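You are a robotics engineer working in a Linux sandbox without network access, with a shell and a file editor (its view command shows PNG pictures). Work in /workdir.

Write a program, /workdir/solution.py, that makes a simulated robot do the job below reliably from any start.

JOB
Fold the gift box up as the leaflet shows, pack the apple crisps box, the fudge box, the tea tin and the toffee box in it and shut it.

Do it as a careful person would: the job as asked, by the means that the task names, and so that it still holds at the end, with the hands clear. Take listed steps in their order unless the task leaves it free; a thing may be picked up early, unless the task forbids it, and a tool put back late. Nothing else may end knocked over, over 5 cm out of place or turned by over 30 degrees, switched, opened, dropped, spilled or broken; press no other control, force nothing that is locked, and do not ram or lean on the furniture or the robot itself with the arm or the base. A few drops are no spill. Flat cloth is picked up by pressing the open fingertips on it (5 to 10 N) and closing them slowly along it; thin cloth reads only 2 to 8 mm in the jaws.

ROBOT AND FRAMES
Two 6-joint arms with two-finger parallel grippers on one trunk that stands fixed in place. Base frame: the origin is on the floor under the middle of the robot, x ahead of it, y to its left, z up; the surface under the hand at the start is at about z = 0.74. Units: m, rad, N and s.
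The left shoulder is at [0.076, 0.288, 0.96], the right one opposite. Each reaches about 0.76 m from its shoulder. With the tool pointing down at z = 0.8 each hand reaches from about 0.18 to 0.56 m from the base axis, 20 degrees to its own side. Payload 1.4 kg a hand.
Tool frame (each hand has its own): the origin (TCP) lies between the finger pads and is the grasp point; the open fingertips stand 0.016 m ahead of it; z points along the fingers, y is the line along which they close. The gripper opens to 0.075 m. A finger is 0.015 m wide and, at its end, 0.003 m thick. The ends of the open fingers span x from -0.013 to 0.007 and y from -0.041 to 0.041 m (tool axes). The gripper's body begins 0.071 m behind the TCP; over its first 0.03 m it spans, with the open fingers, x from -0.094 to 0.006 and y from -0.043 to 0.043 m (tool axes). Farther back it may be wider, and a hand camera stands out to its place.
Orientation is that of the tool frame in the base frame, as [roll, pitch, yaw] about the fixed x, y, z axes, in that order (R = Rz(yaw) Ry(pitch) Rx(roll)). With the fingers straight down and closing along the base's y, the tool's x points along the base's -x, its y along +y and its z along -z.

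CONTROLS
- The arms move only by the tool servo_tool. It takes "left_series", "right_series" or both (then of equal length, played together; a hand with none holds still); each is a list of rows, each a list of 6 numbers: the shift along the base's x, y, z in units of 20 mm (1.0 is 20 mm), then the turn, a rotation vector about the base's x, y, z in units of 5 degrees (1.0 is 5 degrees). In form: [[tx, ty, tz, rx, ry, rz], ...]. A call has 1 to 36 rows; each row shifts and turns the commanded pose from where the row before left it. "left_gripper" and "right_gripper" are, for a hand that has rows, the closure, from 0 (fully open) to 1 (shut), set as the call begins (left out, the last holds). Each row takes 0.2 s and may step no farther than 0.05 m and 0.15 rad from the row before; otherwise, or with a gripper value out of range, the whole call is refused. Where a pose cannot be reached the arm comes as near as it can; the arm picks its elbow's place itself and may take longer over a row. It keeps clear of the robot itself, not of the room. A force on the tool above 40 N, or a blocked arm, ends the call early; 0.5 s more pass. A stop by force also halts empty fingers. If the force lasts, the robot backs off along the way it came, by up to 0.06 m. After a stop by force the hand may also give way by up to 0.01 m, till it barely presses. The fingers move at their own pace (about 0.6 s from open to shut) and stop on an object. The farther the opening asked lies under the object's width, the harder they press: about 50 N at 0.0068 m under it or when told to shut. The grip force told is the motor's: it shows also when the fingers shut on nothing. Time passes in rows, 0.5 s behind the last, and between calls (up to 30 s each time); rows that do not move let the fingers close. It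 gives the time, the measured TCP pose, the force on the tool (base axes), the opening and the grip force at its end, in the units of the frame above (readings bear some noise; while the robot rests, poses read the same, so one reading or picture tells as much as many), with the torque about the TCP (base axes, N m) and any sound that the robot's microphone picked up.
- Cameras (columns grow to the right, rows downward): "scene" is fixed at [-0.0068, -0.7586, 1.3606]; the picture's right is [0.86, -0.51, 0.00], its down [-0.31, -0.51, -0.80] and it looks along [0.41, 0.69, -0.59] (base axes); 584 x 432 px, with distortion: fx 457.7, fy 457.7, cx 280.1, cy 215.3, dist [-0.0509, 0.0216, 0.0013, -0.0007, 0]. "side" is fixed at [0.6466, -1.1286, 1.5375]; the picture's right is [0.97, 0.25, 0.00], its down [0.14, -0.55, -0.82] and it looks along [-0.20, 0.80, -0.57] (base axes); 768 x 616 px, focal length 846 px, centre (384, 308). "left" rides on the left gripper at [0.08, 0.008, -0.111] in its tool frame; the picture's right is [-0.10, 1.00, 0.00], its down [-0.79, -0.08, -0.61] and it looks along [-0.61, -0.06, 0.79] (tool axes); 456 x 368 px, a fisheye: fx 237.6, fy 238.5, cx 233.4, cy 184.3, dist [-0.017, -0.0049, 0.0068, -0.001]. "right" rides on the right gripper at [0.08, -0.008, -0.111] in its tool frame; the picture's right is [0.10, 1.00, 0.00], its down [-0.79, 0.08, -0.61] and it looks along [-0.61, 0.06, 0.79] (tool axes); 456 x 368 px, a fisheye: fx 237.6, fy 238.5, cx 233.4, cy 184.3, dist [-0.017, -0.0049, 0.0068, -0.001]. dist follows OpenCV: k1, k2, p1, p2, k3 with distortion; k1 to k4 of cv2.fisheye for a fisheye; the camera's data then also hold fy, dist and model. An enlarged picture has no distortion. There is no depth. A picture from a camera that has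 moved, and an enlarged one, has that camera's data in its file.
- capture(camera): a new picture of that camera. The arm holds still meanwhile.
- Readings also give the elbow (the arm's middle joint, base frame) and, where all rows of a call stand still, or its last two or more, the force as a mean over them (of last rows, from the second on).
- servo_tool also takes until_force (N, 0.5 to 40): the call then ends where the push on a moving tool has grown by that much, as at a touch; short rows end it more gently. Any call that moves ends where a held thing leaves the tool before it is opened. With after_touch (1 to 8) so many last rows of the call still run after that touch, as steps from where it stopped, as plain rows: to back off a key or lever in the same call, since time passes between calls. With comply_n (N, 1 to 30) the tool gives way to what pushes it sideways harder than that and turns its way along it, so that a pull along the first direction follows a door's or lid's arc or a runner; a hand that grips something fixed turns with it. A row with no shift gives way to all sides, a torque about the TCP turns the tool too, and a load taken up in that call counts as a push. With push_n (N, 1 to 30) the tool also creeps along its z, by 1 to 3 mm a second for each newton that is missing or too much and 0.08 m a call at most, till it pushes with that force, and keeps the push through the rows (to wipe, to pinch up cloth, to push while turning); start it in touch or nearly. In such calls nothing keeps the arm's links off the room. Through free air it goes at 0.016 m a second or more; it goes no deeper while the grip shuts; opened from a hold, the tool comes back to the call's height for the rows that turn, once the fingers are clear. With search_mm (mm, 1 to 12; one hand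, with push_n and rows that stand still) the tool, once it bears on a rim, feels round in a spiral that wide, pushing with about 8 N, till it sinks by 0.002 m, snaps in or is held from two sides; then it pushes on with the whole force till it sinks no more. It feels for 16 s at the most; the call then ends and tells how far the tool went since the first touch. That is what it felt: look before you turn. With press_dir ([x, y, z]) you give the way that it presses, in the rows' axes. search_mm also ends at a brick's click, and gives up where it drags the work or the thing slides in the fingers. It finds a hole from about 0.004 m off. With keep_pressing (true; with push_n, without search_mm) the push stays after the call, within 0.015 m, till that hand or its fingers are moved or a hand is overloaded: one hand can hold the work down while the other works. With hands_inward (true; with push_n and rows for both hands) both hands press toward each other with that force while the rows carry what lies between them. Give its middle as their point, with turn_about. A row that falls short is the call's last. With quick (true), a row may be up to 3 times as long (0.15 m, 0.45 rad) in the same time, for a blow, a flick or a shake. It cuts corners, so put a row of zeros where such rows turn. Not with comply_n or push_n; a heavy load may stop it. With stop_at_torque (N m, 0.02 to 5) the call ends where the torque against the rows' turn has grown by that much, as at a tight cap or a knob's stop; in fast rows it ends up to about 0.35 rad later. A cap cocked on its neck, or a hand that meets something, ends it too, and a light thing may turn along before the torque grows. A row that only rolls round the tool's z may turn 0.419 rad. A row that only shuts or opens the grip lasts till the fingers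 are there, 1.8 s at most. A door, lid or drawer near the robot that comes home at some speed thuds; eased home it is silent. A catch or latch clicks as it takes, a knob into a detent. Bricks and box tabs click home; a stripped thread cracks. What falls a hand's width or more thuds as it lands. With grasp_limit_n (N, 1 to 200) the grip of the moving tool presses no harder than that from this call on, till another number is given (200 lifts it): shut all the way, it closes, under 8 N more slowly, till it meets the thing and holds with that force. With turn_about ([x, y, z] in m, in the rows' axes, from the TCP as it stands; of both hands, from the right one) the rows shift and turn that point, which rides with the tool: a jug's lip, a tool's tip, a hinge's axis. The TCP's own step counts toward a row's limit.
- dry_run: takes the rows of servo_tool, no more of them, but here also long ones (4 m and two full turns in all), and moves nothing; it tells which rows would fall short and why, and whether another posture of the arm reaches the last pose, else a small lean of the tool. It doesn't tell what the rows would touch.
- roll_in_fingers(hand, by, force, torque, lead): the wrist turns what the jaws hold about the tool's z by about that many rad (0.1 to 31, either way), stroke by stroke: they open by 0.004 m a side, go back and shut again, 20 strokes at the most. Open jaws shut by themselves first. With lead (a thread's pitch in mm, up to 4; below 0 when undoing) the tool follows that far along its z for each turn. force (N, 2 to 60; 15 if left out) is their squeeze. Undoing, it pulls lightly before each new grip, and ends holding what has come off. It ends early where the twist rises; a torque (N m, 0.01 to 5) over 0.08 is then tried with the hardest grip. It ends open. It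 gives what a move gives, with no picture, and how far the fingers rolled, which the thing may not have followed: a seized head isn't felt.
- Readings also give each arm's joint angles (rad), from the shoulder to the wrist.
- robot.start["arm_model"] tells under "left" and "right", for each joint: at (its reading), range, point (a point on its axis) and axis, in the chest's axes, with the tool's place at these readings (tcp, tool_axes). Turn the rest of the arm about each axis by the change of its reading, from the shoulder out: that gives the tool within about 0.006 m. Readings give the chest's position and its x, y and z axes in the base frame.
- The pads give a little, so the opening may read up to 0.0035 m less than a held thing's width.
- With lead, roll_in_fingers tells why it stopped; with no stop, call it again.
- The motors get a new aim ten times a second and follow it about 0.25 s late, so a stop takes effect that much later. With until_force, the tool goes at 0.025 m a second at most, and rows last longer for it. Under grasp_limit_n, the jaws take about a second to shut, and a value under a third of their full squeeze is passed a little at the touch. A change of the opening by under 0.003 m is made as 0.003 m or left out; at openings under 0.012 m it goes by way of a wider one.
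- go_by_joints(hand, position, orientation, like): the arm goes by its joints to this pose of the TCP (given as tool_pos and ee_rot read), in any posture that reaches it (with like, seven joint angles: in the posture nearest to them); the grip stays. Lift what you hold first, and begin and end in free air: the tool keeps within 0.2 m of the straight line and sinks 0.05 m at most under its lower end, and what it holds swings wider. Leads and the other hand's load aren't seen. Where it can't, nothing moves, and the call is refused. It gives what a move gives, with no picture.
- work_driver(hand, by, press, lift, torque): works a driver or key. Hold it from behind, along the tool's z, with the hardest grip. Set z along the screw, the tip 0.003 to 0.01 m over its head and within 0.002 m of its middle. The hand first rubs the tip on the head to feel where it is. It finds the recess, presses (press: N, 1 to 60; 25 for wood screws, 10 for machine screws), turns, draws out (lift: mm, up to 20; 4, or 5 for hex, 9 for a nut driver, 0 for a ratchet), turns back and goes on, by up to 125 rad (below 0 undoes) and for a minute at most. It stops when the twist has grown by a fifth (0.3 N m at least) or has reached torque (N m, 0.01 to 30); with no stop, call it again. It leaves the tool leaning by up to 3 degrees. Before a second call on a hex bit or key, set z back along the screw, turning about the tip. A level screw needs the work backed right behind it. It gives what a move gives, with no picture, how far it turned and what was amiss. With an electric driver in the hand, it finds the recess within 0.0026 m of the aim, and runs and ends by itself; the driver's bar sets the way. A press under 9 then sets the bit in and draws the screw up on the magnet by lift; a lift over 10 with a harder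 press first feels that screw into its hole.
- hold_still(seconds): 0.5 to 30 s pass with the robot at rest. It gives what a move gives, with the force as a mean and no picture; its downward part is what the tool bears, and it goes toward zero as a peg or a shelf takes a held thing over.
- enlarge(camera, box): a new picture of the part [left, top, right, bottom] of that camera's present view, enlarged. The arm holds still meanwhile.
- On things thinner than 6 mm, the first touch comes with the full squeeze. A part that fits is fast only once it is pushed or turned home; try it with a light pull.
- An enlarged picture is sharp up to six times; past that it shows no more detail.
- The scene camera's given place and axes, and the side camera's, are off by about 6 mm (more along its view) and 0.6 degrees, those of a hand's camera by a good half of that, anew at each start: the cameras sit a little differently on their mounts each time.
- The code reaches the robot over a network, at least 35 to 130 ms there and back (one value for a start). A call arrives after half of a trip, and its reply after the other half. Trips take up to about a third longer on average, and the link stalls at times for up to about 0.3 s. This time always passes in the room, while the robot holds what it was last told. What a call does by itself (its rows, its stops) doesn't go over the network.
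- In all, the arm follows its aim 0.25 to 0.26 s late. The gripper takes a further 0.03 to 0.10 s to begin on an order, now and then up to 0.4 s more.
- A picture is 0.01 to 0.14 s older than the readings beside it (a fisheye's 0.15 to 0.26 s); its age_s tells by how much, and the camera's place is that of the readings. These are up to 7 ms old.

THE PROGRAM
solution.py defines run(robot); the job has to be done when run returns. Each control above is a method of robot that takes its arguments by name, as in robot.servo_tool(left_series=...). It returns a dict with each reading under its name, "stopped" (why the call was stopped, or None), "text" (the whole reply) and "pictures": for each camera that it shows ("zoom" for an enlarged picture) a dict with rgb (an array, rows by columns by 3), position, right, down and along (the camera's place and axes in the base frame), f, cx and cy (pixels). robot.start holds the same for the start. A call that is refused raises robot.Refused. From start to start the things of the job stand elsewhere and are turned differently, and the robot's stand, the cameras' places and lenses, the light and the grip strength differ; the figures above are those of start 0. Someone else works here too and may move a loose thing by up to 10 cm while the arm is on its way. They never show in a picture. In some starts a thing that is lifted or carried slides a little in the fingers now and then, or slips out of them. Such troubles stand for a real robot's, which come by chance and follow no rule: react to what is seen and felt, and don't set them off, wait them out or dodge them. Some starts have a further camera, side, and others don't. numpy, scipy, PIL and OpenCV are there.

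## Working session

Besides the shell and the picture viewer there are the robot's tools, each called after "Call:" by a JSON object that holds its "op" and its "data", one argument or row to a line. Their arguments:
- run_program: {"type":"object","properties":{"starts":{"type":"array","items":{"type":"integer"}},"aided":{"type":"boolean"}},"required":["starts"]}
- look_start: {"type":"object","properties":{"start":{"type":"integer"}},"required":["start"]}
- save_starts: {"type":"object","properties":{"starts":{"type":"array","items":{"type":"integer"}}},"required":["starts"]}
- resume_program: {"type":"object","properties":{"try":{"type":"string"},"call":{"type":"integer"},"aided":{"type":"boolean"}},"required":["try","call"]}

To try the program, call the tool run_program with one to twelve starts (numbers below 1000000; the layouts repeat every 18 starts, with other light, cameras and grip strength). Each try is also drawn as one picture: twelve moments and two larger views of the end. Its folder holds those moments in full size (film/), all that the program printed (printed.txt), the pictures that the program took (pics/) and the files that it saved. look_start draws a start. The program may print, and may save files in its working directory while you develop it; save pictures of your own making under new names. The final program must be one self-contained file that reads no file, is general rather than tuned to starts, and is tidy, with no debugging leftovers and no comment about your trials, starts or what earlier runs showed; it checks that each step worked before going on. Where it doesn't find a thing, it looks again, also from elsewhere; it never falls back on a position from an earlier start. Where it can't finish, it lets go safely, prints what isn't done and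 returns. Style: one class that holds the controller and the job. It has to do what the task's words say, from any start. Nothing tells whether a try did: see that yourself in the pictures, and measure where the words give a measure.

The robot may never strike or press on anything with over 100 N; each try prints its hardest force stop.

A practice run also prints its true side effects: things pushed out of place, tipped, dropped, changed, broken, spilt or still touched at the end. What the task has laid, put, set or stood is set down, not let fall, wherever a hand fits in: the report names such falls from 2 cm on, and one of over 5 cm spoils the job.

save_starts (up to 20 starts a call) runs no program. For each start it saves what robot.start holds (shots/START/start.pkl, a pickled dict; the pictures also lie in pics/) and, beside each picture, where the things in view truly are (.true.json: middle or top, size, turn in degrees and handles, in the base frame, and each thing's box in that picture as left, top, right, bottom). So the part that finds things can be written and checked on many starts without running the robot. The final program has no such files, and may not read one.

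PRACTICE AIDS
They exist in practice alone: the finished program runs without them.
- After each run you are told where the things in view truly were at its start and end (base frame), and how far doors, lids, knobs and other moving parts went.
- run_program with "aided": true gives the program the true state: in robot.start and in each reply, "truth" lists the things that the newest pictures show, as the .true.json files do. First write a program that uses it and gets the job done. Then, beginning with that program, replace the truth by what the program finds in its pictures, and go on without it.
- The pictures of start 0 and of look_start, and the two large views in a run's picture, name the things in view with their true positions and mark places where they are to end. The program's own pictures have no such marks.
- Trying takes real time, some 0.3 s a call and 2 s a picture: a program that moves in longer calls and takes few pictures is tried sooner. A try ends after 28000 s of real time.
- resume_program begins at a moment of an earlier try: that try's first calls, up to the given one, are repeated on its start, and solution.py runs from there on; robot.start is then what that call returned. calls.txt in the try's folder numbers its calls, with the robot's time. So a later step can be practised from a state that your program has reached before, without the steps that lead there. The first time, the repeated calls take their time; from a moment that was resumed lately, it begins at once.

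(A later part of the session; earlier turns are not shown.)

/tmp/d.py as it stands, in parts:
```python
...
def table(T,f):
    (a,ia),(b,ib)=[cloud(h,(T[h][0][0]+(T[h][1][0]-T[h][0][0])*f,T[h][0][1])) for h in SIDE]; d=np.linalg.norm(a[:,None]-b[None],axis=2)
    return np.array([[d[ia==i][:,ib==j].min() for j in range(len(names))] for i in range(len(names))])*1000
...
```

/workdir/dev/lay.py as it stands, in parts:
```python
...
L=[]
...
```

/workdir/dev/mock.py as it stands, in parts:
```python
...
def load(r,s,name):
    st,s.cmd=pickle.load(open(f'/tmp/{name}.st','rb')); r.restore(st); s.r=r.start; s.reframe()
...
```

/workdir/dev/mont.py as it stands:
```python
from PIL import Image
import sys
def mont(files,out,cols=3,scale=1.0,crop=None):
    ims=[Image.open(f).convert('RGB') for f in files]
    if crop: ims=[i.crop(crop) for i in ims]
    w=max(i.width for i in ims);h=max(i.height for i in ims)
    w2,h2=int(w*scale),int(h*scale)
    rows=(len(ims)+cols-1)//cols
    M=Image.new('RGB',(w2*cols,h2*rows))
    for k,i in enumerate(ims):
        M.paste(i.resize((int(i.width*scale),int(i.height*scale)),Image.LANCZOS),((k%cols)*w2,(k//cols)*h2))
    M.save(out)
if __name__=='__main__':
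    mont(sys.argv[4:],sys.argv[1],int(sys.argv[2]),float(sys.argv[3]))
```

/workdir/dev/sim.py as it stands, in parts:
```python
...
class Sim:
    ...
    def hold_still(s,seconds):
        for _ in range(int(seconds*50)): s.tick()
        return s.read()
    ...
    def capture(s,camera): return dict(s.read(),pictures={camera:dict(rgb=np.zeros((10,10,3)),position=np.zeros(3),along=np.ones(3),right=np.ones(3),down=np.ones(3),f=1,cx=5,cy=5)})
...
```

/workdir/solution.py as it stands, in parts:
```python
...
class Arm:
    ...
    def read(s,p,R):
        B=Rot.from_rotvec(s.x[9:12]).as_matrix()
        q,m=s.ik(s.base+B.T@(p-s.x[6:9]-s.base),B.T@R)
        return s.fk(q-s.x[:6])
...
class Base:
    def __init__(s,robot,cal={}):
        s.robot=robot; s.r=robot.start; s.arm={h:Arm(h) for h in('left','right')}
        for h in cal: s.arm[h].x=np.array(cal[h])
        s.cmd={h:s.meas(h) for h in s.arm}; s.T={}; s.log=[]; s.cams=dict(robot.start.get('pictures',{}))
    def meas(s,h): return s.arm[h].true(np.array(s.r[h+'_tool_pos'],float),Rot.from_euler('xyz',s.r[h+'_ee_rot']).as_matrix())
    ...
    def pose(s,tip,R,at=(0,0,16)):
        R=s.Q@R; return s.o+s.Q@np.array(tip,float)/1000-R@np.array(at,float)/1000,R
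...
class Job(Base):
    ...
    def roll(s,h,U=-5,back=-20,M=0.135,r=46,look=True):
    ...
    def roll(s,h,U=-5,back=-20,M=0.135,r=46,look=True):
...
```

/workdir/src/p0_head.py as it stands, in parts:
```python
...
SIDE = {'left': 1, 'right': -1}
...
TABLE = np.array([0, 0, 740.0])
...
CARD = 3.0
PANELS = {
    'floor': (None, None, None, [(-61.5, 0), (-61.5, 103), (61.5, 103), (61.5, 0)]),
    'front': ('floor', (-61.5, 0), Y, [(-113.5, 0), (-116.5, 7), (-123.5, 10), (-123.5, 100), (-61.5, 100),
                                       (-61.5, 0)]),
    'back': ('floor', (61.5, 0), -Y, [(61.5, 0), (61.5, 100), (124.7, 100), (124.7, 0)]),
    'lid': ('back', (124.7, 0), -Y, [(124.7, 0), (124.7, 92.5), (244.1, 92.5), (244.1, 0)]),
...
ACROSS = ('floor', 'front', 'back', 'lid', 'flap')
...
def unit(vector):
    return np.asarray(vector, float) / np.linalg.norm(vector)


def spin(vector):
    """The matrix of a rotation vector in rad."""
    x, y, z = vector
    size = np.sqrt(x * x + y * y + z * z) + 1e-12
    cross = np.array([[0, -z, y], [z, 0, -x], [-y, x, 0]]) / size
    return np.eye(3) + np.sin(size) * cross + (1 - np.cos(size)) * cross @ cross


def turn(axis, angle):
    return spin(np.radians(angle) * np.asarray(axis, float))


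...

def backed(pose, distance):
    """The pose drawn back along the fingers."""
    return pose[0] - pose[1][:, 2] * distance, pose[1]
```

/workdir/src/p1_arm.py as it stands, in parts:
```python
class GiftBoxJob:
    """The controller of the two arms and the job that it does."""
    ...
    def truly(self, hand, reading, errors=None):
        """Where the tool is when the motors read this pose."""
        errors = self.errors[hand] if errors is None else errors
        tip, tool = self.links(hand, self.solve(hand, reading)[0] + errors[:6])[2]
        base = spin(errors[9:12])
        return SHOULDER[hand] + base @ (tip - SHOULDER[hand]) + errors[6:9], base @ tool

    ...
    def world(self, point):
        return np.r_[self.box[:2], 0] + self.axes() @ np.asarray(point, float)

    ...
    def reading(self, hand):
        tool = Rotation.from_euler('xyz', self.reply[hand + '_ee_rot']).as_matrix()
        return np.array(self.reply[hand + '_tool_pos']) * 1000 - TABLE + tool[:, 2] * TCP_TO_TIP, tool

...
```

```bash
cd /workdir && cat dev/cal0.py; echo -------; cat dev/geo.py; echo ------; cat dev/lay.py; ls dev shots/0 shots/0/pics; cat shots/0/pics/000_scene.true.json | head -c 2500
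```

```text
import sys,pickle; sys.path.insert(0,'/workdir/dev')
from lib import *
from geo import project
from scipy.optimize import least_squares
from scipy.ndimage import map_coordinates
from PIL import Image
half=[(-123.5,10),(-123.5,100),(-121.5,100.5),(-120,133),(-105.5,156.5),(-68,156.5),(-65,153),(-62.5,156),(-62.5,166.3),(-58,166.5),(-55.7,233.5),(-44,233.5),(-42,237),(-22,237),(-20,233.5),(20,233.5),(22,237),(42,237),(44,233.5),(55.7,233.5),(58,166.5),(62.5,166.3),(62.5,156),(65,153),(68,156.5),(105.5,156.5),(120,133),(121.5,100.5),(124.7,100),(125,92.5),(127,92.5),(130,104),(138,118),(155,133),(178,146),(218,146),(235.5,92.5),(243,92.5),(244,87),(280,87),(294,81),(300,67),(300,0)]
OUT=np.array(half+[(u,-v) for u,v in half[::-1][1:]])/1000
def samples(poly,step=0.004):
    P=[];D=[]
    for a,b in zip(poly[:-1],poly[1:]):
        L=np.linalg.norm(b-a)
        if L<0.012: continue
        for t in np.arange(0.003,L-0.002,step): P.append(a+(b-a)*t/L);D.append((b-a)/L)
    return np.array(P),np.array(D)
SP,SD=samples(OUT)
def toworld(p,o,yaw,z): return np.c_[o[0]+p[:,0]*np.cos(yaw)-p[:,1]*np.sin(yaw),o[1]+p[:,0]*np.sin(yaw)+p[:,1]*np.cos(yaw),np.zeros(len(p))+z]
def moved(c,x):
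    R=Rot.from_rotvec(x[3:]).as_matrix(); d=dict(c)
    d['position']=c['position']+x[:3]
    for k in('right','down','along'): d[k]=R@c[k]
    return d
def brown(rgb):
    f=cv2.GaussianBlur(rgb.astype(np.float32),(0,0),0.7)+8
    return np.log(f[...,0]/f[...,2]),f.mean(2)
def fit(c,o,yaw):
    B,G=brown(c['rgb']); x=np.zeros(6)
    N=np.c_[-SD[:,1],SD[:,0]]
    for rng in (22,12,6,3,3):
        cc=moved(c,x)
        n3=toworld(N,(0,0),yaw,0); P=toworld(SP,o,yaw,0.743)
        P[:,2]=np.where(np.einsum('ij,ij->i',cc['position']-P,n3)>0,0.740,0.743)
        q=project(cc,P); t=project(cc,P+toworld(SD,(0,0),yaw,0)*0.001)-q; t/=np.linalg.norm(t,axis=1)[:,None]
        n=np.c_[-t[:,1],t[:,0]]; n*=np.sign(np.einsum('ij,ij->i',project(cc,P+n3*0.001)-q,n))[:,None]
        s=np.arange(-rng-2,rng+2.01,0.5); X=q[:,None]+n[:,None]*s[None,:,None]
        b=map_coordinates(B,[X[...,1]-.5,X[...,0]-.5],order=1,cval=np.nan); g=map_coordinates(G,[X[...,1]-.5,X[...,0]-.5],order=1,cval=np.nan)
        sc=(b[:,:-8]-b[:,8:])*0.3+(b[:,2:-6]-b[:,6:-2]); sc[~(g[:,8:]>75)]=0; sc=np.nan_to_num(sc)
        k=sc.argmax(1); ok=(sc.max(1)>0.2)&(k>0)&(k<sc.shape[1]-1)&(np.hypot(q[:,0]-c['cx'],q[:,1]-c['cy'])<235)
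        i=np.arange(len(k)); k=np.clip(k,1,sc.shape[1]-2); a0,a1,a2=sc[i,k-1],sc[i,k],sc[i,k+1]
        off=s[4:-4][k]+0.25*(a0-a2)/(a0-2*a1+a2-1e-9)
        tg=(q+n*off[:,None])[ok]; P=P[ok]; n=n[ok]
        f=lambda x:np.r_[np.einsum('ij,ij->i',project(moved(c,x),P)-tg,n),x[:3]/0.03,x[3:]/0.1]
        r=least_squares(f,x,loss='cauchy',f_scale=max(0.5,rng/6)); x=r.x
    e=r.fun[:-6]
    return x,np.median(np.abs(e)),len(e),(P,tg,n,e)
if __name__=='__main__':
    D=pickle.load(open(sys.argv[1],'rb')); o=(float(sys.argv[2]),float(sys.argv[3])); yaw=rad(float(sys.argv[4])); ims=[]
    for d in D:
        c=d['pic']; x,e,n,obs=fit(c,o,yaw); h=d['h']; p=np.array(d['r'][h+'_tool_pos'])
        R=Rot.from_rotvec(x[3:]).as_matrix(); dp=c['position']+x[:3]+R@(p-c['position'])-p
        d['x']=x; d['obs']=obs; d['e']=e; d['n']=n
        print(h[0],np.round(dp*1000,1),np.round(deg(x[3:]),1),round(e,2),n,'sag',np.round((p-d['cmd'][0])*1000,1))
        im=c['rgb'].copy()
        for cc,col in((c,(255,0,0)),(moved(c,x),(0,255,0))):
            for q in project(cc,toworld(SP,o,yaw,0.743)): cv2.circle(im,(int(q[0]),int(q[1])),0,col,-1)
        ims.append(im)
    pickle.dump(D,open(sys.argv[1].replace('cal.pkl','fit.pkl'),'wb'))
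    Image.fromarray(np.vstack([np.hstack(ims[i:i+3]) for i in(0,3,24)])).save('/workdir/pics/m.png')
-------
import numpy as np, json, cv2
from PIL import Image
def load(p):
    c=json.load(open(p+'.json')); c['rgb']=np.array(Image.open(p+'.png').convert('RGB')); return c
def project(c,P):
    P=np.asarray(P,float)
    d=P-np.array(c['position'])
    x=d@np.array(c['right']);y=d@np.array(c['down']);z=d@np.array(c['along'])
    m=c.get('model');f=c['f'];fy=c.get('fy',f)
    if m=='fisheye':
        r=np.hypot(x,y)+1e-12;t=np.arctan2(r,z);k=c['dist'];t2=t*t
        td=t*(1+t2*(k[0]+t2*(k[1]+t2*(k[2]+t2*k[3]))))
        a=x/r*td;b=y/r*td
    else:
        a=x/z;b=y/z
        if m=='radial':
            k1,k2,p1,p2,k3=c['dist'];r2=a*a+b*b;s=1+r2*(k1+r2*(k2+r2*k3))
            a,b=a*s+2*p1*a*b+p2*(r2+2*a*a),b*s+p1*(r2+2*b*b)+2*p2*a*b
    return np.stack([c['cx']+f*a,c['cy']+fy*b],-1)
def rectify(c,o,yaw,z,ur=(-0.15,0.33),vr=(-0.26,0.26),res=0.0004):
    u=np.arange(ur[0],ur[1],res);v=np.arange(vr[1],vr[0],-res)
    U,V=np.meshgrid(u,v)
    P=np.stack([o[0]+U*np.cos(yaw)-V*np.sin(yaw),o[1]+U*np.sin(yaw)+V*np.cos(yaw),0*U+z],-1)
    q=project(c,P).astype(np.float32)
    return cv2.remap(c['rgb'],q[...,0]-0.5,q[...,1]-0.5,cv2.INTER_CUBIC)
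------
import json,glob,numpy as np
L=[]
for k in range(18):
    T={}
    for f in sorted(glob.glob(f'/workdir/shots/{k}/pics/*.true.json')):
        for t in json.load(open(f))['things']: T[t['name']]=t
    b=T['gift box']; L.append(((*b['centre'][:2],(b['yaw']+90+180)%360-180),[(*T[n]['centre'][:2],T[n]['yaw']) for n in('apple crisps box','fudge box','tea tin','toffee box')]))
if __name__=='__main__':
    import cv2; from cal0 import OUT,toworld
    ims=[]
    for k,(b,it) in enumerate(L):
        im=np.full((230,270,3),255,np.uint8); px=lambda p:np.int32(np.c_[135-p[:,1]*190,205-p[:,0]*220*190/220])
        cv2.polylines(im,[px(np.array([[0,-.43],[.168,-.43],[.168,.43],[0,.43]]))],0,(0,0,0))
        cv2.fillPoly(im,[px(toworld(OUT,b,np.radians(b[2]),0))],(120,170,210)); cv2.polylines(im,[px(toworld(OUT,(.4,0),0,0))],1,(0,0,255))
        cv2.polylines(im,[px(toworld(np.array([[.32,-.21],[.32,.21],[.5,.21],[.5,-.21]]),b,np.radians(b[2]),0))],1,(128,128,128))
        for p,c in zip(it,[(0,128,0),(180,130,250),(200,80,0),(0,140,255)]): cv2.fillPoly(im,[px(toworld(np.array([[1,1],[1,-1],[-1,-1],[-1,1]])*[.034,.022],p,np.radians(p[2]),0))],c)
        for y in(.3,-.3): cv2.ellipse(im,tuple(px(np.array([[.06,y]]))[0].tolist()),(int(.53*190),)*2,0,180,360,(200,200,200))
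        cv2.putText(im,f'{k}: {b[0]:.2f} {b[1]:.2f} {b[2]:.0f}',(3,225),0,.45,(0,0,0)); ims.append(im)
    cv2.imwrite('/workdir/pics/m.png',np.vstack([np.hstack(ims[i:i+6]) for i in(0,6,12)]))
dev:
cal0.py
cal1.py
cal2.py
e1.py
e10.py
e11.py
e12.py
e13.py
e14.py
e15.py
e16.py
e17.py
e18.py
e19.py
e2.py
e20.py
e21.py
e22.py
e23.py
e24.py
e25.py
e26.py
e27.py
e28.py
e29.py
e3.py
e30.py
e31.py
e32.py
e33.py
e34.py
e35.py
e36.py
e37.py
e38.py
e39.py
e4.py
e40.py
e41.py
e42.py
e43.py
e44.py
e45.py
e46.py
e47.py
e48.py
e49.py
e5.py
e50.py
e51.py
e52.py
e53.py
e54.py
e55.py
e56.py
e57.py
e58.py
e59.py
e6.py
e60.py
e61.py
e62.py
e63.py
e64.py
e65.py
e66.py
e67.py
e68.py
e69.py
e7.py
e70.py
e8.py
e9.py
gap.py
geo.py
job.py
last.sh
lay.py
lib.py
mk.sh
mock.py
mont.py
rd.py
sim.py

shots/0:
pics
start.pkl

shots/0/pics:
000_left.json
000_left.png
000_left.true.json
000_right.json
000_right.png
000_right.true.json
000_scene.json
000_scene.png
000_scene.true.json
000_side.json
000_side.png
000_side.true.json
{"time_s": 0.0, "things": [{"name": "gift box", "centre": [0.342, -0.112, 0.741], "size": [0.206, 0.123, 0.003], "yaw": -74.0, "tilt": 0, "foot_top_z": [0.74, 0.743], "box": [210, 213, 323, 287]}, {"name": "apple crisps box", "centre": [0.467, 0.264, 0.755], "size": [0.07, 0.044, 0.03], "yaw": 56.0, "tilt": 0, "foot_top_z": [0.74, 0.77], "box": [228, 141, 248, 162]}, {"name": "gift box inside", "top": [0.346, -0.111, 0.743], "size": [0.162, 0.096], "yaw": -74.0}, {"name": "fudge box", "centre": [0.469, 0.147, 0.753], "size": [0.068, 0.042, 0.026], "yaw": 85.0, "tilt": 0, "foot_top_z": [0.74, 0.766], "box": [247, 159, 272, 183]}, {"name": "tea tin", "centre": [0.338, -0.477, 0.756], "size": [0.062, 0.044, 0.032], "yaw": -158.0, "tilt": 0, "foot_top_z": [0.74, 0.772], "box": [359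, 350, 403, 401]}, {"name": "toffee box", "centre": [0.572, -0.274, 0.752], "size": [0.066, 0.04, 0.024], "yaw": 176.0, "tilt": 0, "foot_top_z": [0.74, 0.764], "box": [384, 236, 423, 265]}, {"name": "gift box left wall top", "centre": [0.296, 0.052, 0.741], "moves": "turns", "axis": [0.96, 0.27, 0.0], "pivot": [0.297, 0.048, 0.741], "now": 0.0, "shut_open": [90.0, 0.0], "box": [192, 202, 233, 225]}, {"name": "gift box left inner wall", "centre": [0.287, 0.085, 0.741], "handles": [[0.281, 0.107, 0.741]], "moves": "turns", "axis": [0.96, 0.27, 0.0], "pivot": [0.295, 0.055, 0.741], "now": 0.0, "shut_open": [90.0, 0.0], "box": [184, 192, 231, 223]}, {"name": "gift box left outer wall", "centre": [0.306, 0.018, 0.741], "moves": "turns", "axis": [0.96, 0.27, 0.0], "pivot": [0.314, -0.012, 0.741], "now": 0.0, "shut_open": [90.0, 0.0], "box": [192, 202, 253, 238]}, {"name": "gift box left back ear", "centre": [0.396, 0.036, 0.741], "handles": [[0.386, 0.056, 0.741]], "moves": "turns", "axis": [0.96, 0.27, 0.0], "pivot": [0.405, 0.01, 0.741], "now": 0.0, "shut_open": [90.0, 0.0], "box": [240, 195, 272, 213]}, {"name": "gift box left front ear", "centre": [0.219, -0.014, 0.741], "handles": [[0.217, 0.009, 0.741]], "moves": "turns", "axis": [0.96, 0.27, 0.0], "pivot": [0.225, -0.041, 0.741], "now": -0.0, "shut_open": [90.0, 0.0], "box": [186, 228, 210, 251]}, {"name": "gift box right front ear", "centre": [0.287, -0.259, 0.741], "handles": [[0.297, -0.279, 0.741]], "moves": "turns", "axis": [-0.96, -0.27, 0.0], "pivot": [0.278, -0.233, 0.741], "now": -0.0, "shut_open": [90.0, 0.0], "box": [257, 286, 300, 316]}, {"name": "gift box right outer wall", "centre": [0.378, -0.242, 0.741], "moves": "tu
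```

View /workdir/start0/pics/000_scene.png

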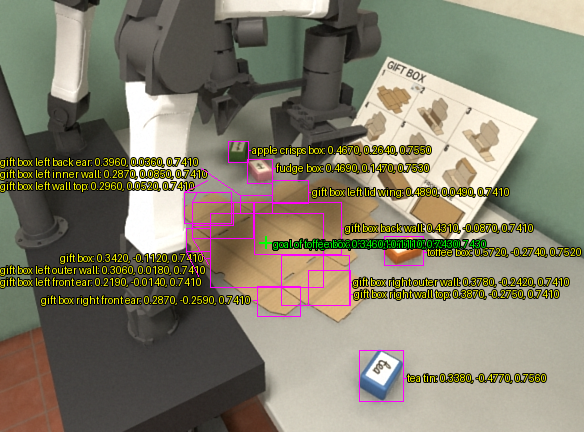

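```bash
cd /workdir && python3 dev/mont.py pics/m.png 6 0.55 $(for k in $(seq 0 17); do echo shots/$k/pics/000_right.png; done) && python3 -c "
import sys; sys.path.insert(0,'dev')
from lay import L
for k,(b,it) in enumerate(L): print(k,[round(x,2) for x in b],[(round(a,2),round(c,2),int(y)) for a,c,y in it])"
```

```text
0 [0.34, -0.11, 16.0] [(0.47, 0.26, 56), (0.47, 0.15, 85), (0.34, -0.48, -158), (0.57, -0.27, 176)]
1 [0.35, 0.14, -16.0] [(0.52, 0.42, -43), (0.54, 0.29, 6), (0.47, -0.35, 117), (0.6, -0.28, -156)]
2 [0.32, -0.04, 31.0] [(0.4, 0.31, 5), (0.6, 0.38, 95), (0.62, -0.3, -35), (0.53, -0.19, 110)]
3 [0.4, -0.2, 30.0] [(0.64, 0.27, -42), (0.51, 0.11, 18), (0.65, -0.38, 169), (0.63, -0.57, 85)]
4 [0.43, -0.05, 34.0] [(0.38, 0.23, -172), (0.63, 0.29, 179), (0.51, -0.41, 159), (0.73, -0.2, 44)]
5 [0.3, -0.07, -29.0] [(0.4, 0.21, -54), (0.55, 0.04, 81), (0.42, -0.56, -13), (0.41, -0.34, -100)]
6 [0.39, -0.13, 26.0] [(0.59, 0.16, 161), (0.33, 0.28, -89), (0.64, -0.44, -158), (0.36, -0.41, -166)]
7 [0.27, 0.03, 11.0] [(0.32, 0.45, -5), (0.4, 0.33, 176), (0.3, -0.29, -17), (0.45, -0.15, 37)]
8 [0.26, -0.06, 14.0] [(0.25, 0.29, -28), (0.45, 0.18, -159), (0.53, -0.34, 16), (0.49, -0.25, -153)]
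9 [0.44, -0.06, 20.0] [(0.58, 0.25, 116), (0.69, 0.16, -20), (0.7, -0.42, 141), (0.55, -0.36, 40)]
10 [0.45, -0.11, 1.0] [(0.63, 0.34, 84), (0.5, 0.2, -9), (0.45, -0.41, 147), (0.74, -0.49, -46)]
11 [0.31, -0.09, -7.0] [(0.39, 0.22, -125), (0.52, 0.29, -150), (0.4, -0.43, -115), (0.52, -0.36, -163)]
12 [0.26, 0.02, -5.0] [(0.47, 0.32, -37), (0.41, 0.22, -168), (0.36, -0.27, -65), (0.54, -0.24, 104)]
13 [0.4, -0.16, 21.0] [(0.57, 0.12, 60), (0.55, 0.25, -4), (0.56, -0.49, -70), (0.58, -0.34, -58)]
14 [0.27, 0.07, -13.0] [(0.26, 0.37, -131), (0.44, 0.32, -89), (0.55, -0.22, -18), (0.38, -0.27, -99)]
15 [0.43, 0.02, -9.0] [(0.64, 0.35, -29), (0.6, 0.25, -41), (0.44, -0.32, 88), (0.57, -0.28, 3)]
16 [0.25, 0.05, 21.0] [(0.44, 0.39, 29), (0.28, 0.41, 106), (0.54, -0.26, 13), (0.26, -0.31, -44)]
17 [0.3, 0.05, -4.0] [(0.31, 0.46, -164), (0.47, 0.26, -81), (0.39, -0.18, 65), (0.35, -0.29, 168)]
```

View /workdir/pics/m.png

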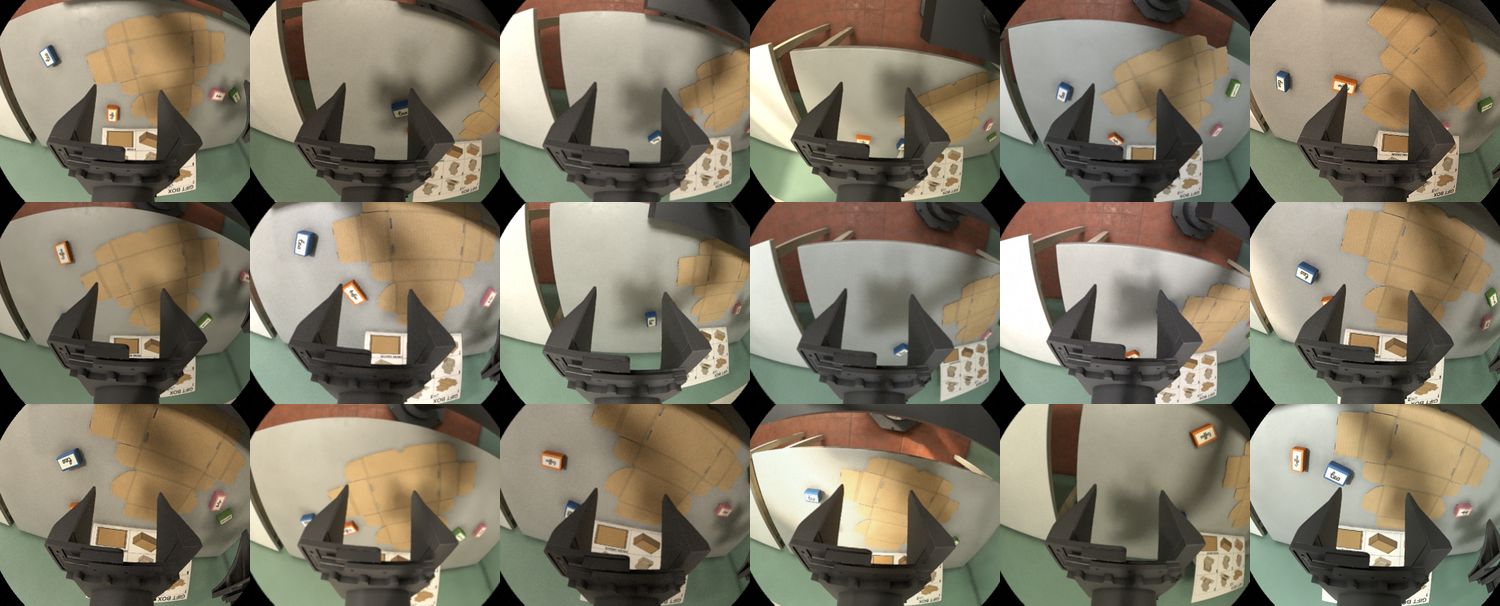

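```bash
cd /workdir && cat > src/p2_vision.py <<'EOF'

    # ---------------------------------------------------------------- cameras

    def look(self, camera):
        self.robot.hold_still(seconds=0.5)
        self.reply = self.robot.capture(camera=camera)
        return self.view(camera)

    def view(self, camera):
        """The newest picture, white-balanced, with the camera's place as the robot gives it."""
        view = dict(self.reply['pictures'][camera], camera=camera)
        place = np.array(view['position']) * 1000 - TABLE
        axes = np.array([view['right'], view['down'], view['along']]).T
        if camera in SIDE:
            tip, tool = view['reading'] = self.reading(camera)
            place, axes = tool.T @ (place - tip), tool.T @ axes
        view['mount'] = place, axes
        colour = cv2.GaussianBlur(view['rgb'].astype(np.float32), (0, 0), 0.7) + 8
        light = colour.mean(axis=2)
        grey = (colour.min(axis=2) > 0.75 * colour.max(axis=2)) & (light > 70) & (light < 245)
        if grey.any():
            colour /= np.median(colour[grey] / light[grey, None], axis=0)
        rows, columns = np.indices(light.shape)
        if view.get('model') == 'fisheye':
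            light[np.hypot(columns - view['cx'], rows - view['cy']) > view['f']] = 0
        view.update(colour=colour, light=light, tint=np.log(colour[..., 0] / colour[..., 2]))
        return view

    def eye(self, view, errors=None):
        """The true pose of the camera that took a picture."""
        place, axes = view['mount']
        if view['camera'] not in SIDE:
            errors = self.scene_error if errors is None else errors
            return place + errors[:3], spin(errors[3:]) @ axes
        errors = self.errors[view['camera']] if errors is None else errors
        tip, tool = self.truly(view['camera'], view['reading'], errors)
        return tip + tool @ (place + errors[12:15]), tool @ spin(errors[15:]) @ axes

    @staticmethod
    def project(view, eye, points):
        x, y, z = np.moveaxis((points - eye[0]) @ eye[1], -1, 0)
        if view.get('model') == 'fisheye':
            radius = np.hypot(x, y) + 1e-9
            angle = np.arctan2(radius, z)
            scale = angle * np.polyval([*view['dist'][::-1], 1], np.minimum(angle, 1.3) ** 2) / radius
            x, y = x * scale, y * scale
        else:
            k1, k2, p1, p2, k3 = view.get('dist', np.zeros(5))
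            x, y = x / np.maximum(z, 1), y / np.maximum(z, 1)
            square = np.minimum(x * x + y * y, 1)
            scale = 1 + square * (k1 + square * (k2 + square * k3)) + 2 * p1 * y + 2 * p2 * x
            x, y = x * scale + p2 * square, y * scale + p1 * square
        return np.stack([view['cx'] + view['f'] * x, view['cy'] + view.get('fy', view['f']) * y], -1) - 0.5

    @staticmethod
    def sample(picture, pixels):
        return map_coordinates(picture, [pixels[..., 1], pixels[..., 0]], order=1)

    # ---------------------------------------------------------------- finding the box

    @staticmethod
    def frames(box, folds):
        """For each half panel, the matrix and shift that take it from the flat blank into the world."""
        heading, halves = turn(Z, box[2]), []
        for side in (1, -1):
            frames = {}
            for name, (parent, point, axis, _) in PANELS.items():
                if parent is None:
                    frames[name] = heading * [1, side, 1], np.r_[box[:2], 0]
                    continue
                matrix, shift = frames[parent]
                fold = turn(axis, folds.get(name if name in ACROSS else (name, side), 0))
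                crease = np.r_[point, CARD / 2]
                frames[name] = matrix @ fold, shift + matrix @ (crease - fold @ crease)
            halves += frames.values()
        return np.array([half[0] for half in halves]), np.array([half[1] for half in halves])

    @staticmethod
    def placed(frames, halves, points):
        return np.einsum('nij,nj->ni', frames[0][halves], points) + frames[1][halves]

    @staticmethod
    def silhouette(shape, *faces):
        mask = np.zeros(shape, np.uint8)
        for face in faces:
            for half in range(2 * len(PANELS)):
                cv2.fillPoly(mask, [np.int32(np.clip(face[RIM_HALF == half], -2000, 2000) * 8)], 1, shift=3)
        return mask

    def search(self, views, yaws):
        """Roughly where the box is, by sliding its outline over plan views of the table."""
        cell, reach = 6, 64
        grid = np.stack(np.meshgrid(np.arange(0, 900, cell), np.arange(-600, 600, cell), [0]), -1)[:, :, 0]
        scores = np.zeros((len(yaws),) + grid.shape[:2])
        for view in views:
            eye = self.eye(view)
            pixels = self.project(view, eye, grid)
            tint, lit = self.sample(view['tint'], pixels), self.sample(view['light'], pixels) > 60
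            green = self.sample(np.log(view['colour'][..., 1] / view['colour'][..., 2]), pixels)
            card = (tint > 0.22) & (green > 0.45 * tint) & (green < 0.9 * tint)
            plan = np.float32(lit * (1.0 * card - (np.abs(tint) < 0.15)))
            for score, yaw in zip(scores, yaws):
                rim = self.placed(self.frames([*self.box[:2], yaw], self.folds), RIM_HALF, RIM) - eye[0]
                shadow = eye[0] + rim * eye[0][2] / np.maximum(-rim[:, 2:], 20)
                mask = self.silhouette((2 * reach + 1,) * 2, (shadow[:, :2] - self.box[:2]) / cell + reach)
                pattern = np.float32(2.0 * mask - cv2.dilate(mask, np.ones((13, 13))))
                score += cv2.filter2D(plan, -1, pattern, borderType=cv2.BORDER_CONSTANT)
        best, row, column = np.unravel_index(scores.argmax(), scores.shape)
        return np.r_[grid[row, column, :2], yaws[best]].astype(float)

    def edges(self, view, eye, frames, reach):
        """Points of the box's outline, their outward normals and the card's edge as seen near each."""
        low, high, ahead = (self.project(view, eye, self.placed(frames, RIM_HALF, RIM + shift))
                            for shift in (0, Z * CARD, RIM_ALONG))
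        mask = np.float32(self.silhouette(view['light'].shape, low, high))
        normal = (ahead - low)[:, ::-1] * [1, -1]
        length = np.linalg.norm(normal, axis=1, keepdims=True) + 1e-9
        normal /= length
        normal[self.sample(mask, (low + high) / 2 + normal * 5) > 0.5] *= -1
        upper = np.sum((high - low) * normal, axis=1, keepdims=True) > 0
        pixels = np.where(upper, high, low)
        free = self.sample(mask, pixels[:, None] + normal[:, None] * [[2], [4], [7]]).max(axis=1) < 0.5
        steps = np.arange(-reach - 2, reach + 2.01, 0.5)
        line = pixels[:, None] + normal[:, None] * steps[:, None]
        tint, light = self.sample(view['tint'], line), self.sample(view['light'], line)
        lit = (light[:, 8:] > 0.6 * light[:, :-8]) & (light[:, :-8] > 40)
        drop = (0.3 * (tint[:, :-8] - tint[:, 8:]) + tint[:, 2:-6] - tint[:, 6:-2]) * lit
        drop *= np.abs(tint[:, 8:]) < 0.6 * tint[:, :-8]
        best = np.clip(drop.argmax(axis=1), 1, drop.shape[1] - 2)
        before, peak, after = (drop[np.arange(len(best)), best + step] for step in (-1, 0, 1))
        offset = steps[4:-4][best] + 0.25 * (before - after) / (before - 2 * peak + after - 1e-9)
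        usable = free & RIM_STRAIGHT & (length[:, 0] > 0.15)
        found = usable & (peak > 0.17) & (peak >= before) & (peak >= after)
        seen = pixels + normal * offset[:, None]
        return RIM_HALF[found], (RIM + upper * Z * CARD)[found], normal[found], seen[found]

    def align(self, views, box, spread, eye_spread, loose=()):
        """Fit the box's place, the loose folds and the cameras' poses to the edges in the pictures.

        Returns them with the number of edge points that agree and the covariance of the fit."""
        eyes = [self.eye(view) for view in views]
        spreads = np.r_[spread, [12] * len(loose), np.tile(np.repeat(eye_spread, 3), len(views))]

        def unpack(values):
            change = values * spreads
            folds = {**self.folds, **{key: self.folds.get(key, 0) + more for key, more in zip(loose, change[3:])}}
            moved = [(eye[0] + error[:3], spin(error[3:]) @ eye[1])
                     for eye, error in zip(eyes, change[3 + len(loose):].reshape(-1, 6))]
            return box + change[:3], folds, moved

        def misses(values):
            place, folds, moved = unpack(values)
            frames = self.frames(place, folds)
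            return np.concatenate([np.sum((self.project(view, eye, self.placed(frames, halves, points)) - seen)
                                          * normal, axis=1)
                                   for view, eye, (halves, points, normal, seen) in zip(views, moved, marks)])

        values = np.zeros(len(spreads))
        for reach in (24, 16, 10, 6, 4, 3, 3):
            place, folds, moved = unpack(values)
            marks = [self.edges(view, eye, self.frames(place, folds), reach) for view, eye in zip(views, moved)]
            miss = left = misses(values)
            slopes = np.array([misses(values + nudge) - miss for nudge in np.eye(len(values)) * 0.01]) / 0.01
            for scale in np.geomspace(reach / 2, max(0.6, reach / 8), 8):
                weighted = slopes / (1 + (left / scale) ** 2) / (2.5 * scale) ** 2
                covariance = np.linalg.inv(weighted @ slopes.T + np.eye(len(values)))
                step = -covariance @ (weighted @ miss + values)
                left = miss + step @ slopes
            values = values + step
        return (*unpack(values), int(np.sum(np.abs(left) < 1)), covariance * np.outer(spreads, spreads))
EOF
python3 - <<'EOF'
import re
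p='/workdir/src/p0_head.py'; s=open(p).read()
s=s.replace('''def backed(pose, distance):
    """The pose drawn back along the fingers."""
    return pose[0] - pose[1][:, 2] * distance, pose[1]
''','''def backed(pose, distance):
    """The pose drawn back along the fingers."""
    return pose[0] - pose[1][:, 2] * distance, pose[1]


def rim_points():
    """Points round each half panel: its number, the point, the edge's direction, and whether it is straight there."""
    points = []
    for half, (*_, outline) in enumerate(2 * list(PANELS.values())):
        corners = np.c_[outline, np.zeros(len(outline))]
        for start, end in zip(corners, np.roll(corners, -1, axis=0)):
            length = np.linalg.norm(end - start)
            points += [(half, start + unit(end - start) * way, unit(end - start), 2 < way < length - 2)
                       for way in np.arange(0, length, 4)]
    return [np.array(column) for column in zip(*points)]


RIM_HALF, RIM, RIM_ALONG, RIM_STRAIGHT = rim_points()
''')
open(p,'w').write(s)
EOF
cat > src/mk.sh <<'EOF'
#!/bin/bash
# usage: mk.sh [dev-file]   builds /workdir/solution.py (and build.py without dev additions)
cd /workdir/src
cat p[0-9]_*.py > ../build.py
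if [ -n "$1" ]; then cat ../build.py dev_base.py "$1" > ../solution.py; else cp ../build.py ../solution.py; fi
python3 -m pyflakes ../build.py 2>/dev/null; python3 -c "import ast;ast.parse(open('/workdir/solution.py').read())"
EOF
cat src/p[0-9]_*.py > build.py; tail -c 200 src/p0_head.py | cat -A | tail -5
python3 - <<'EOF'
import pickle
D=pickle.load(open('/workdir/runs/005_start0/cal.pkl','rb'))
print(D[0].keys(), D[0]['r'].keys(), {k:v for k,v in D[0]['pic'].items() if k!='rgb'})
EOF
cat dev/e5.py | head -40
```

```text
$
$
RIM_HALF, RIM, RIM_ALONG, RIM_STRAIGHT = rim_points()$
$
$
dict_keys(['h', 'cmd', 'r', 'pic']) dict_keys(['stopped', 'clock', 'left_tool_pos', 'left_ee_rot', 'left_wrist_force', 'left_mean force', 'left_torque', 'left_opening', 'left_grip_force', 'left_joint angles', 'left_elbow', 'right_tool_pos', 'right_ee_rot', 'right_wrist_force', 'right_mean force', 'right_torque', 'right_opening', 'right_grip_force', 'right_joint angles', 'right_elbow', "right joints allow a turn about the tool's z of", 'chest position', 'chest axes', 'truth', 'taken']) {'position': array([ 0.3159, -0.1339,  1.0272]), 'right': array([-0.9138,  0.2878, -0.2866]), 'down': array([0.1815, 0.9207, 0.3456]), 'along': array([ 0.3634,  0.2638, -0.8935]), 'f': 237.6, 'cx': 233.4, 'cy': 184.3, 'fy': 238.5, 'dist': array([-0.017 , -0.0049,  0.0068, -0.001 ]), 'model': 'fisheye', 'age_s': 0.185}
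def run(robot):
    s=Base(robot,CAL0); s.note(robot.start); s.frame(0.342,-0.112,rad(15.6))
    L=tool(20,90,25)
    s.travel('left',*s.pose([0,60,60],L),grip=1)
    s.via('left',[s.pose([0,60,4],L)]*2+[s.push('left',[0,60,4],L,[0,-2,-15])]*3); s.tell('hold','left')
    R=tool(0,-90,5); at=np.array([0,39,16.]); at[1]*=-np.sign(R[2,1])
    s.travel('right',*s.pose([0,-245,50],R,at),grip=0)
    s.via('right',[s.pose([0,-245,2],R,at)]*2+[s.push('right',[0,-245,0],R,[0,0,-1],at)]*2); s.tell('down','right',at)
    s.via('right',[s.push('right',[0,-235,0],R,[0,0,-1],at)]+[s.push('right',[0,-235,0],R,[0,6,-1],at)]*3); s.tell('in','right',at)
    s.see([0,-200,20],0.2)
    for z in (3,8,14,22,32,45):
        s.via('right',[s.push('right',[0,-103-np.sqrt(132**2-z*z),z],R,[0,6,1],at)]*3,step=0.003); s.tell('up','right',at)
        s.see([0,-200,20],0.2)
    s.via('right',[s.pose([0,-260,70],R,at)]*3); s.see([0,-200,20],0.2)
    s.dump()
```

```bash
cd /workdir && cat > dev/t1.py <<'EOF'
import sys,pickle,time; sys.path[:0]=['/workdir','/workdir/dev']
from build import *
from lay import L
class Fake:
    def __init__(s,start): s.start=start
def draw(j,v,eye,box,folds,reach=3):
    im=np.ascontiguousarray(v['rgb'].copy()); fr=j.frames(box,folds)
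    for q in j.project(v,eye,j.placed(fr,RIM_HALF,RIM))[::2]:
        if abs(q).max()<2000: cv2.circle(im,(int(q[0]+.5),int(q[1]+.5)),0,(255,0,255),-1)
    for q in j.edges(v,eye,fr,reach)[3]: cv2.circle(im,(int(q[0]+.5),int(q[1]+.5)),0,(0,255,0),-1)
    return im
if __name__=='__main__':
  ims=[]
  for k in range(18):
    j=GiftBoxJob(Fake(pickle.load(open(f'shots/{k}/start.pkl','rb')))); j.box=np.array([350.,0,0])
    T=np.array(L[k][0])*[1000,1000,1]; out=f'{k}'
    vs=[j.view(c) for c in('scene','left','right')]
    t=time.time(); b=j.search(vs,np.arange(-48,49,3)); out+=f' all {np.round(b-T)} {time.time()-t:.1f}s'
    j.box=b
    for v in vs:
        b1=j.search([v],b[2]+np.arange(-12,13,2)); t=time.time()
        box,folds,eyes,n,cov=j.align([v],b1,[20,20,5],[5,0.03])
        out+=f' | {v["camera"][0]} {np.round(b1-T)} n={n} {time.time()-t:.1f}s'
        if v['camera']=='right': ims.append(cv2.resize(draw(j,v,eyes[0],box,folds),None,fx=.8,fy=.8,interpolation=cv2.INTER_AREA))
    print(out)
  cv2.imwrite('pics/m.png',np.vstack([np.hstack(ims[i:i+4]) for i in(0,4,12)])[...,::-1])
EOF
python3 dev/t1.py
```

```text
0 all [6. 4. 2.] 0.3s | s [ 0. -2. -2.] n=325 0.1s | l [-12.  46.  -2.] n=327 0.1s | r [6. 4. 4.] n=332 0.1s
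1 all [ 1.  8. -2.] 0.3s | s [1. 2. 0.] n=280 0.1s | l [1. 8. 0.] n=331 0.1s | r [13. 26. -2.] n=189 0.1s
2 all [ 0.  1. -1.] 0.3s | s [-6.  7. -1.] n=326 0.1s | l [  0. -17.  -1.] n=221 0.1s | r [6. 7. 1.] n=250 0.1s
3 all [16. 10.  0.] 0.3s | s [22. -2.  0.] n=360 0.1s | l [22. 16.  2.] n=225 0.1s | r [-26.  10.   0.] n=236 0.1s
4 all [ 6. 12. -1.] 0.3s | s [ 0. 18.  1.] n=317 0.1s | l [18. 18.  3.] n=205 0.1s | r [18.  0. -3.] n=272 0.1s
5 all [ 2.  0. -4.] 0.3s | s [-4.  6.  0.] n=311 0.1s | l [  8. -36.   2.] n=287 0.1s | r [ 8.  0. -4.] n=294 0.1s
6 all [-4.  0. -2.] 0.3s | s [-16.  12.   0.] n=331 0.1s | l [  8. -12.   0.] n=305 0.1s | r [-4.  0. -2.] n=304 0.1s
7 all [14.  4. -2.] 0.3s | s [14. -2.  0.] n=264 0.1s | l [ 14. -14.  -2.] n=214 0.1s | r [ 2. 10.  0.] n=228 0.1s
8 all [  6. -16.   1.] 0.3s | s [ 6. -4.  1.] n=328 0.1s | l [ 12. -22.   3.] n=274 0.1s | r [-18. -58.   3.] n=257 0.1s
9 all [-3.  9.  1.] 0.3s | s [-3. 15. -1.] n=359 0.1s | l [15. 27.  3.] n=246 0.1s | r [-39. -39.   3.] n=232 0.1s
10 all [ 0. -7.  2.] 0.3s | s [-6.  5.  0.] n=322 0.1s | l [18. -7.  2.] n=244 0.1s | r [  0. -25.   2.] n=226 0.1s
11 all [ 1. -8. -2.] 0.3s | s [-11. -14.   0.] n=218 0.1s | l [  7. -32.  -2.] n=269 0.1s | r [ 7. 16. -2.] n=299 0.1s
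12 all [ 9. -8. -1.] 0.3s | s [ 9.  4. -1.] n=255 0.1s | l [ 15. -20.  -1.] n=264 0.1s | r [-3. 10. -5.] n=241 0.1s
13 all [5. 1. 0.] 0.3s | s [ -1. -11.   0.] n=359 0.1s | l [ 59. -11.  -8.] n=193 0.1s | r [ 5. 13. -2.] n=288 0.1s
14 all [ 6.  3. -2.] 0.3s | s [ 6. -3.  0.] n=273 0.1s | l [-12.  15.  -2.] n=225 0.1s | r [ 0.  3. -4.] n=241 0.1s
15 all [-7.  5.  0.] 0.3s | s [-7.  5.  0.] n=361 0.1s | l [-31.  23.  -2.] n=210 0.1s | r [11. 17. -2.] n=239 0.1s
16 all [ 4. -7.  0.] 0.3s | s [-2.  5.  0.] n=301 0.1s | l [ 4. -7. -2.] n=233 0.1s | r [58. 11. -6.] n=145 0.1s
17 all [-5. -5. -2.] 0.3s | s [-5.  7.  0.] n=273 0.1s | l [  1. -17.   0.] n=226 0.1s | r [ -5. -11.  -2.] n=295 0.1s
```

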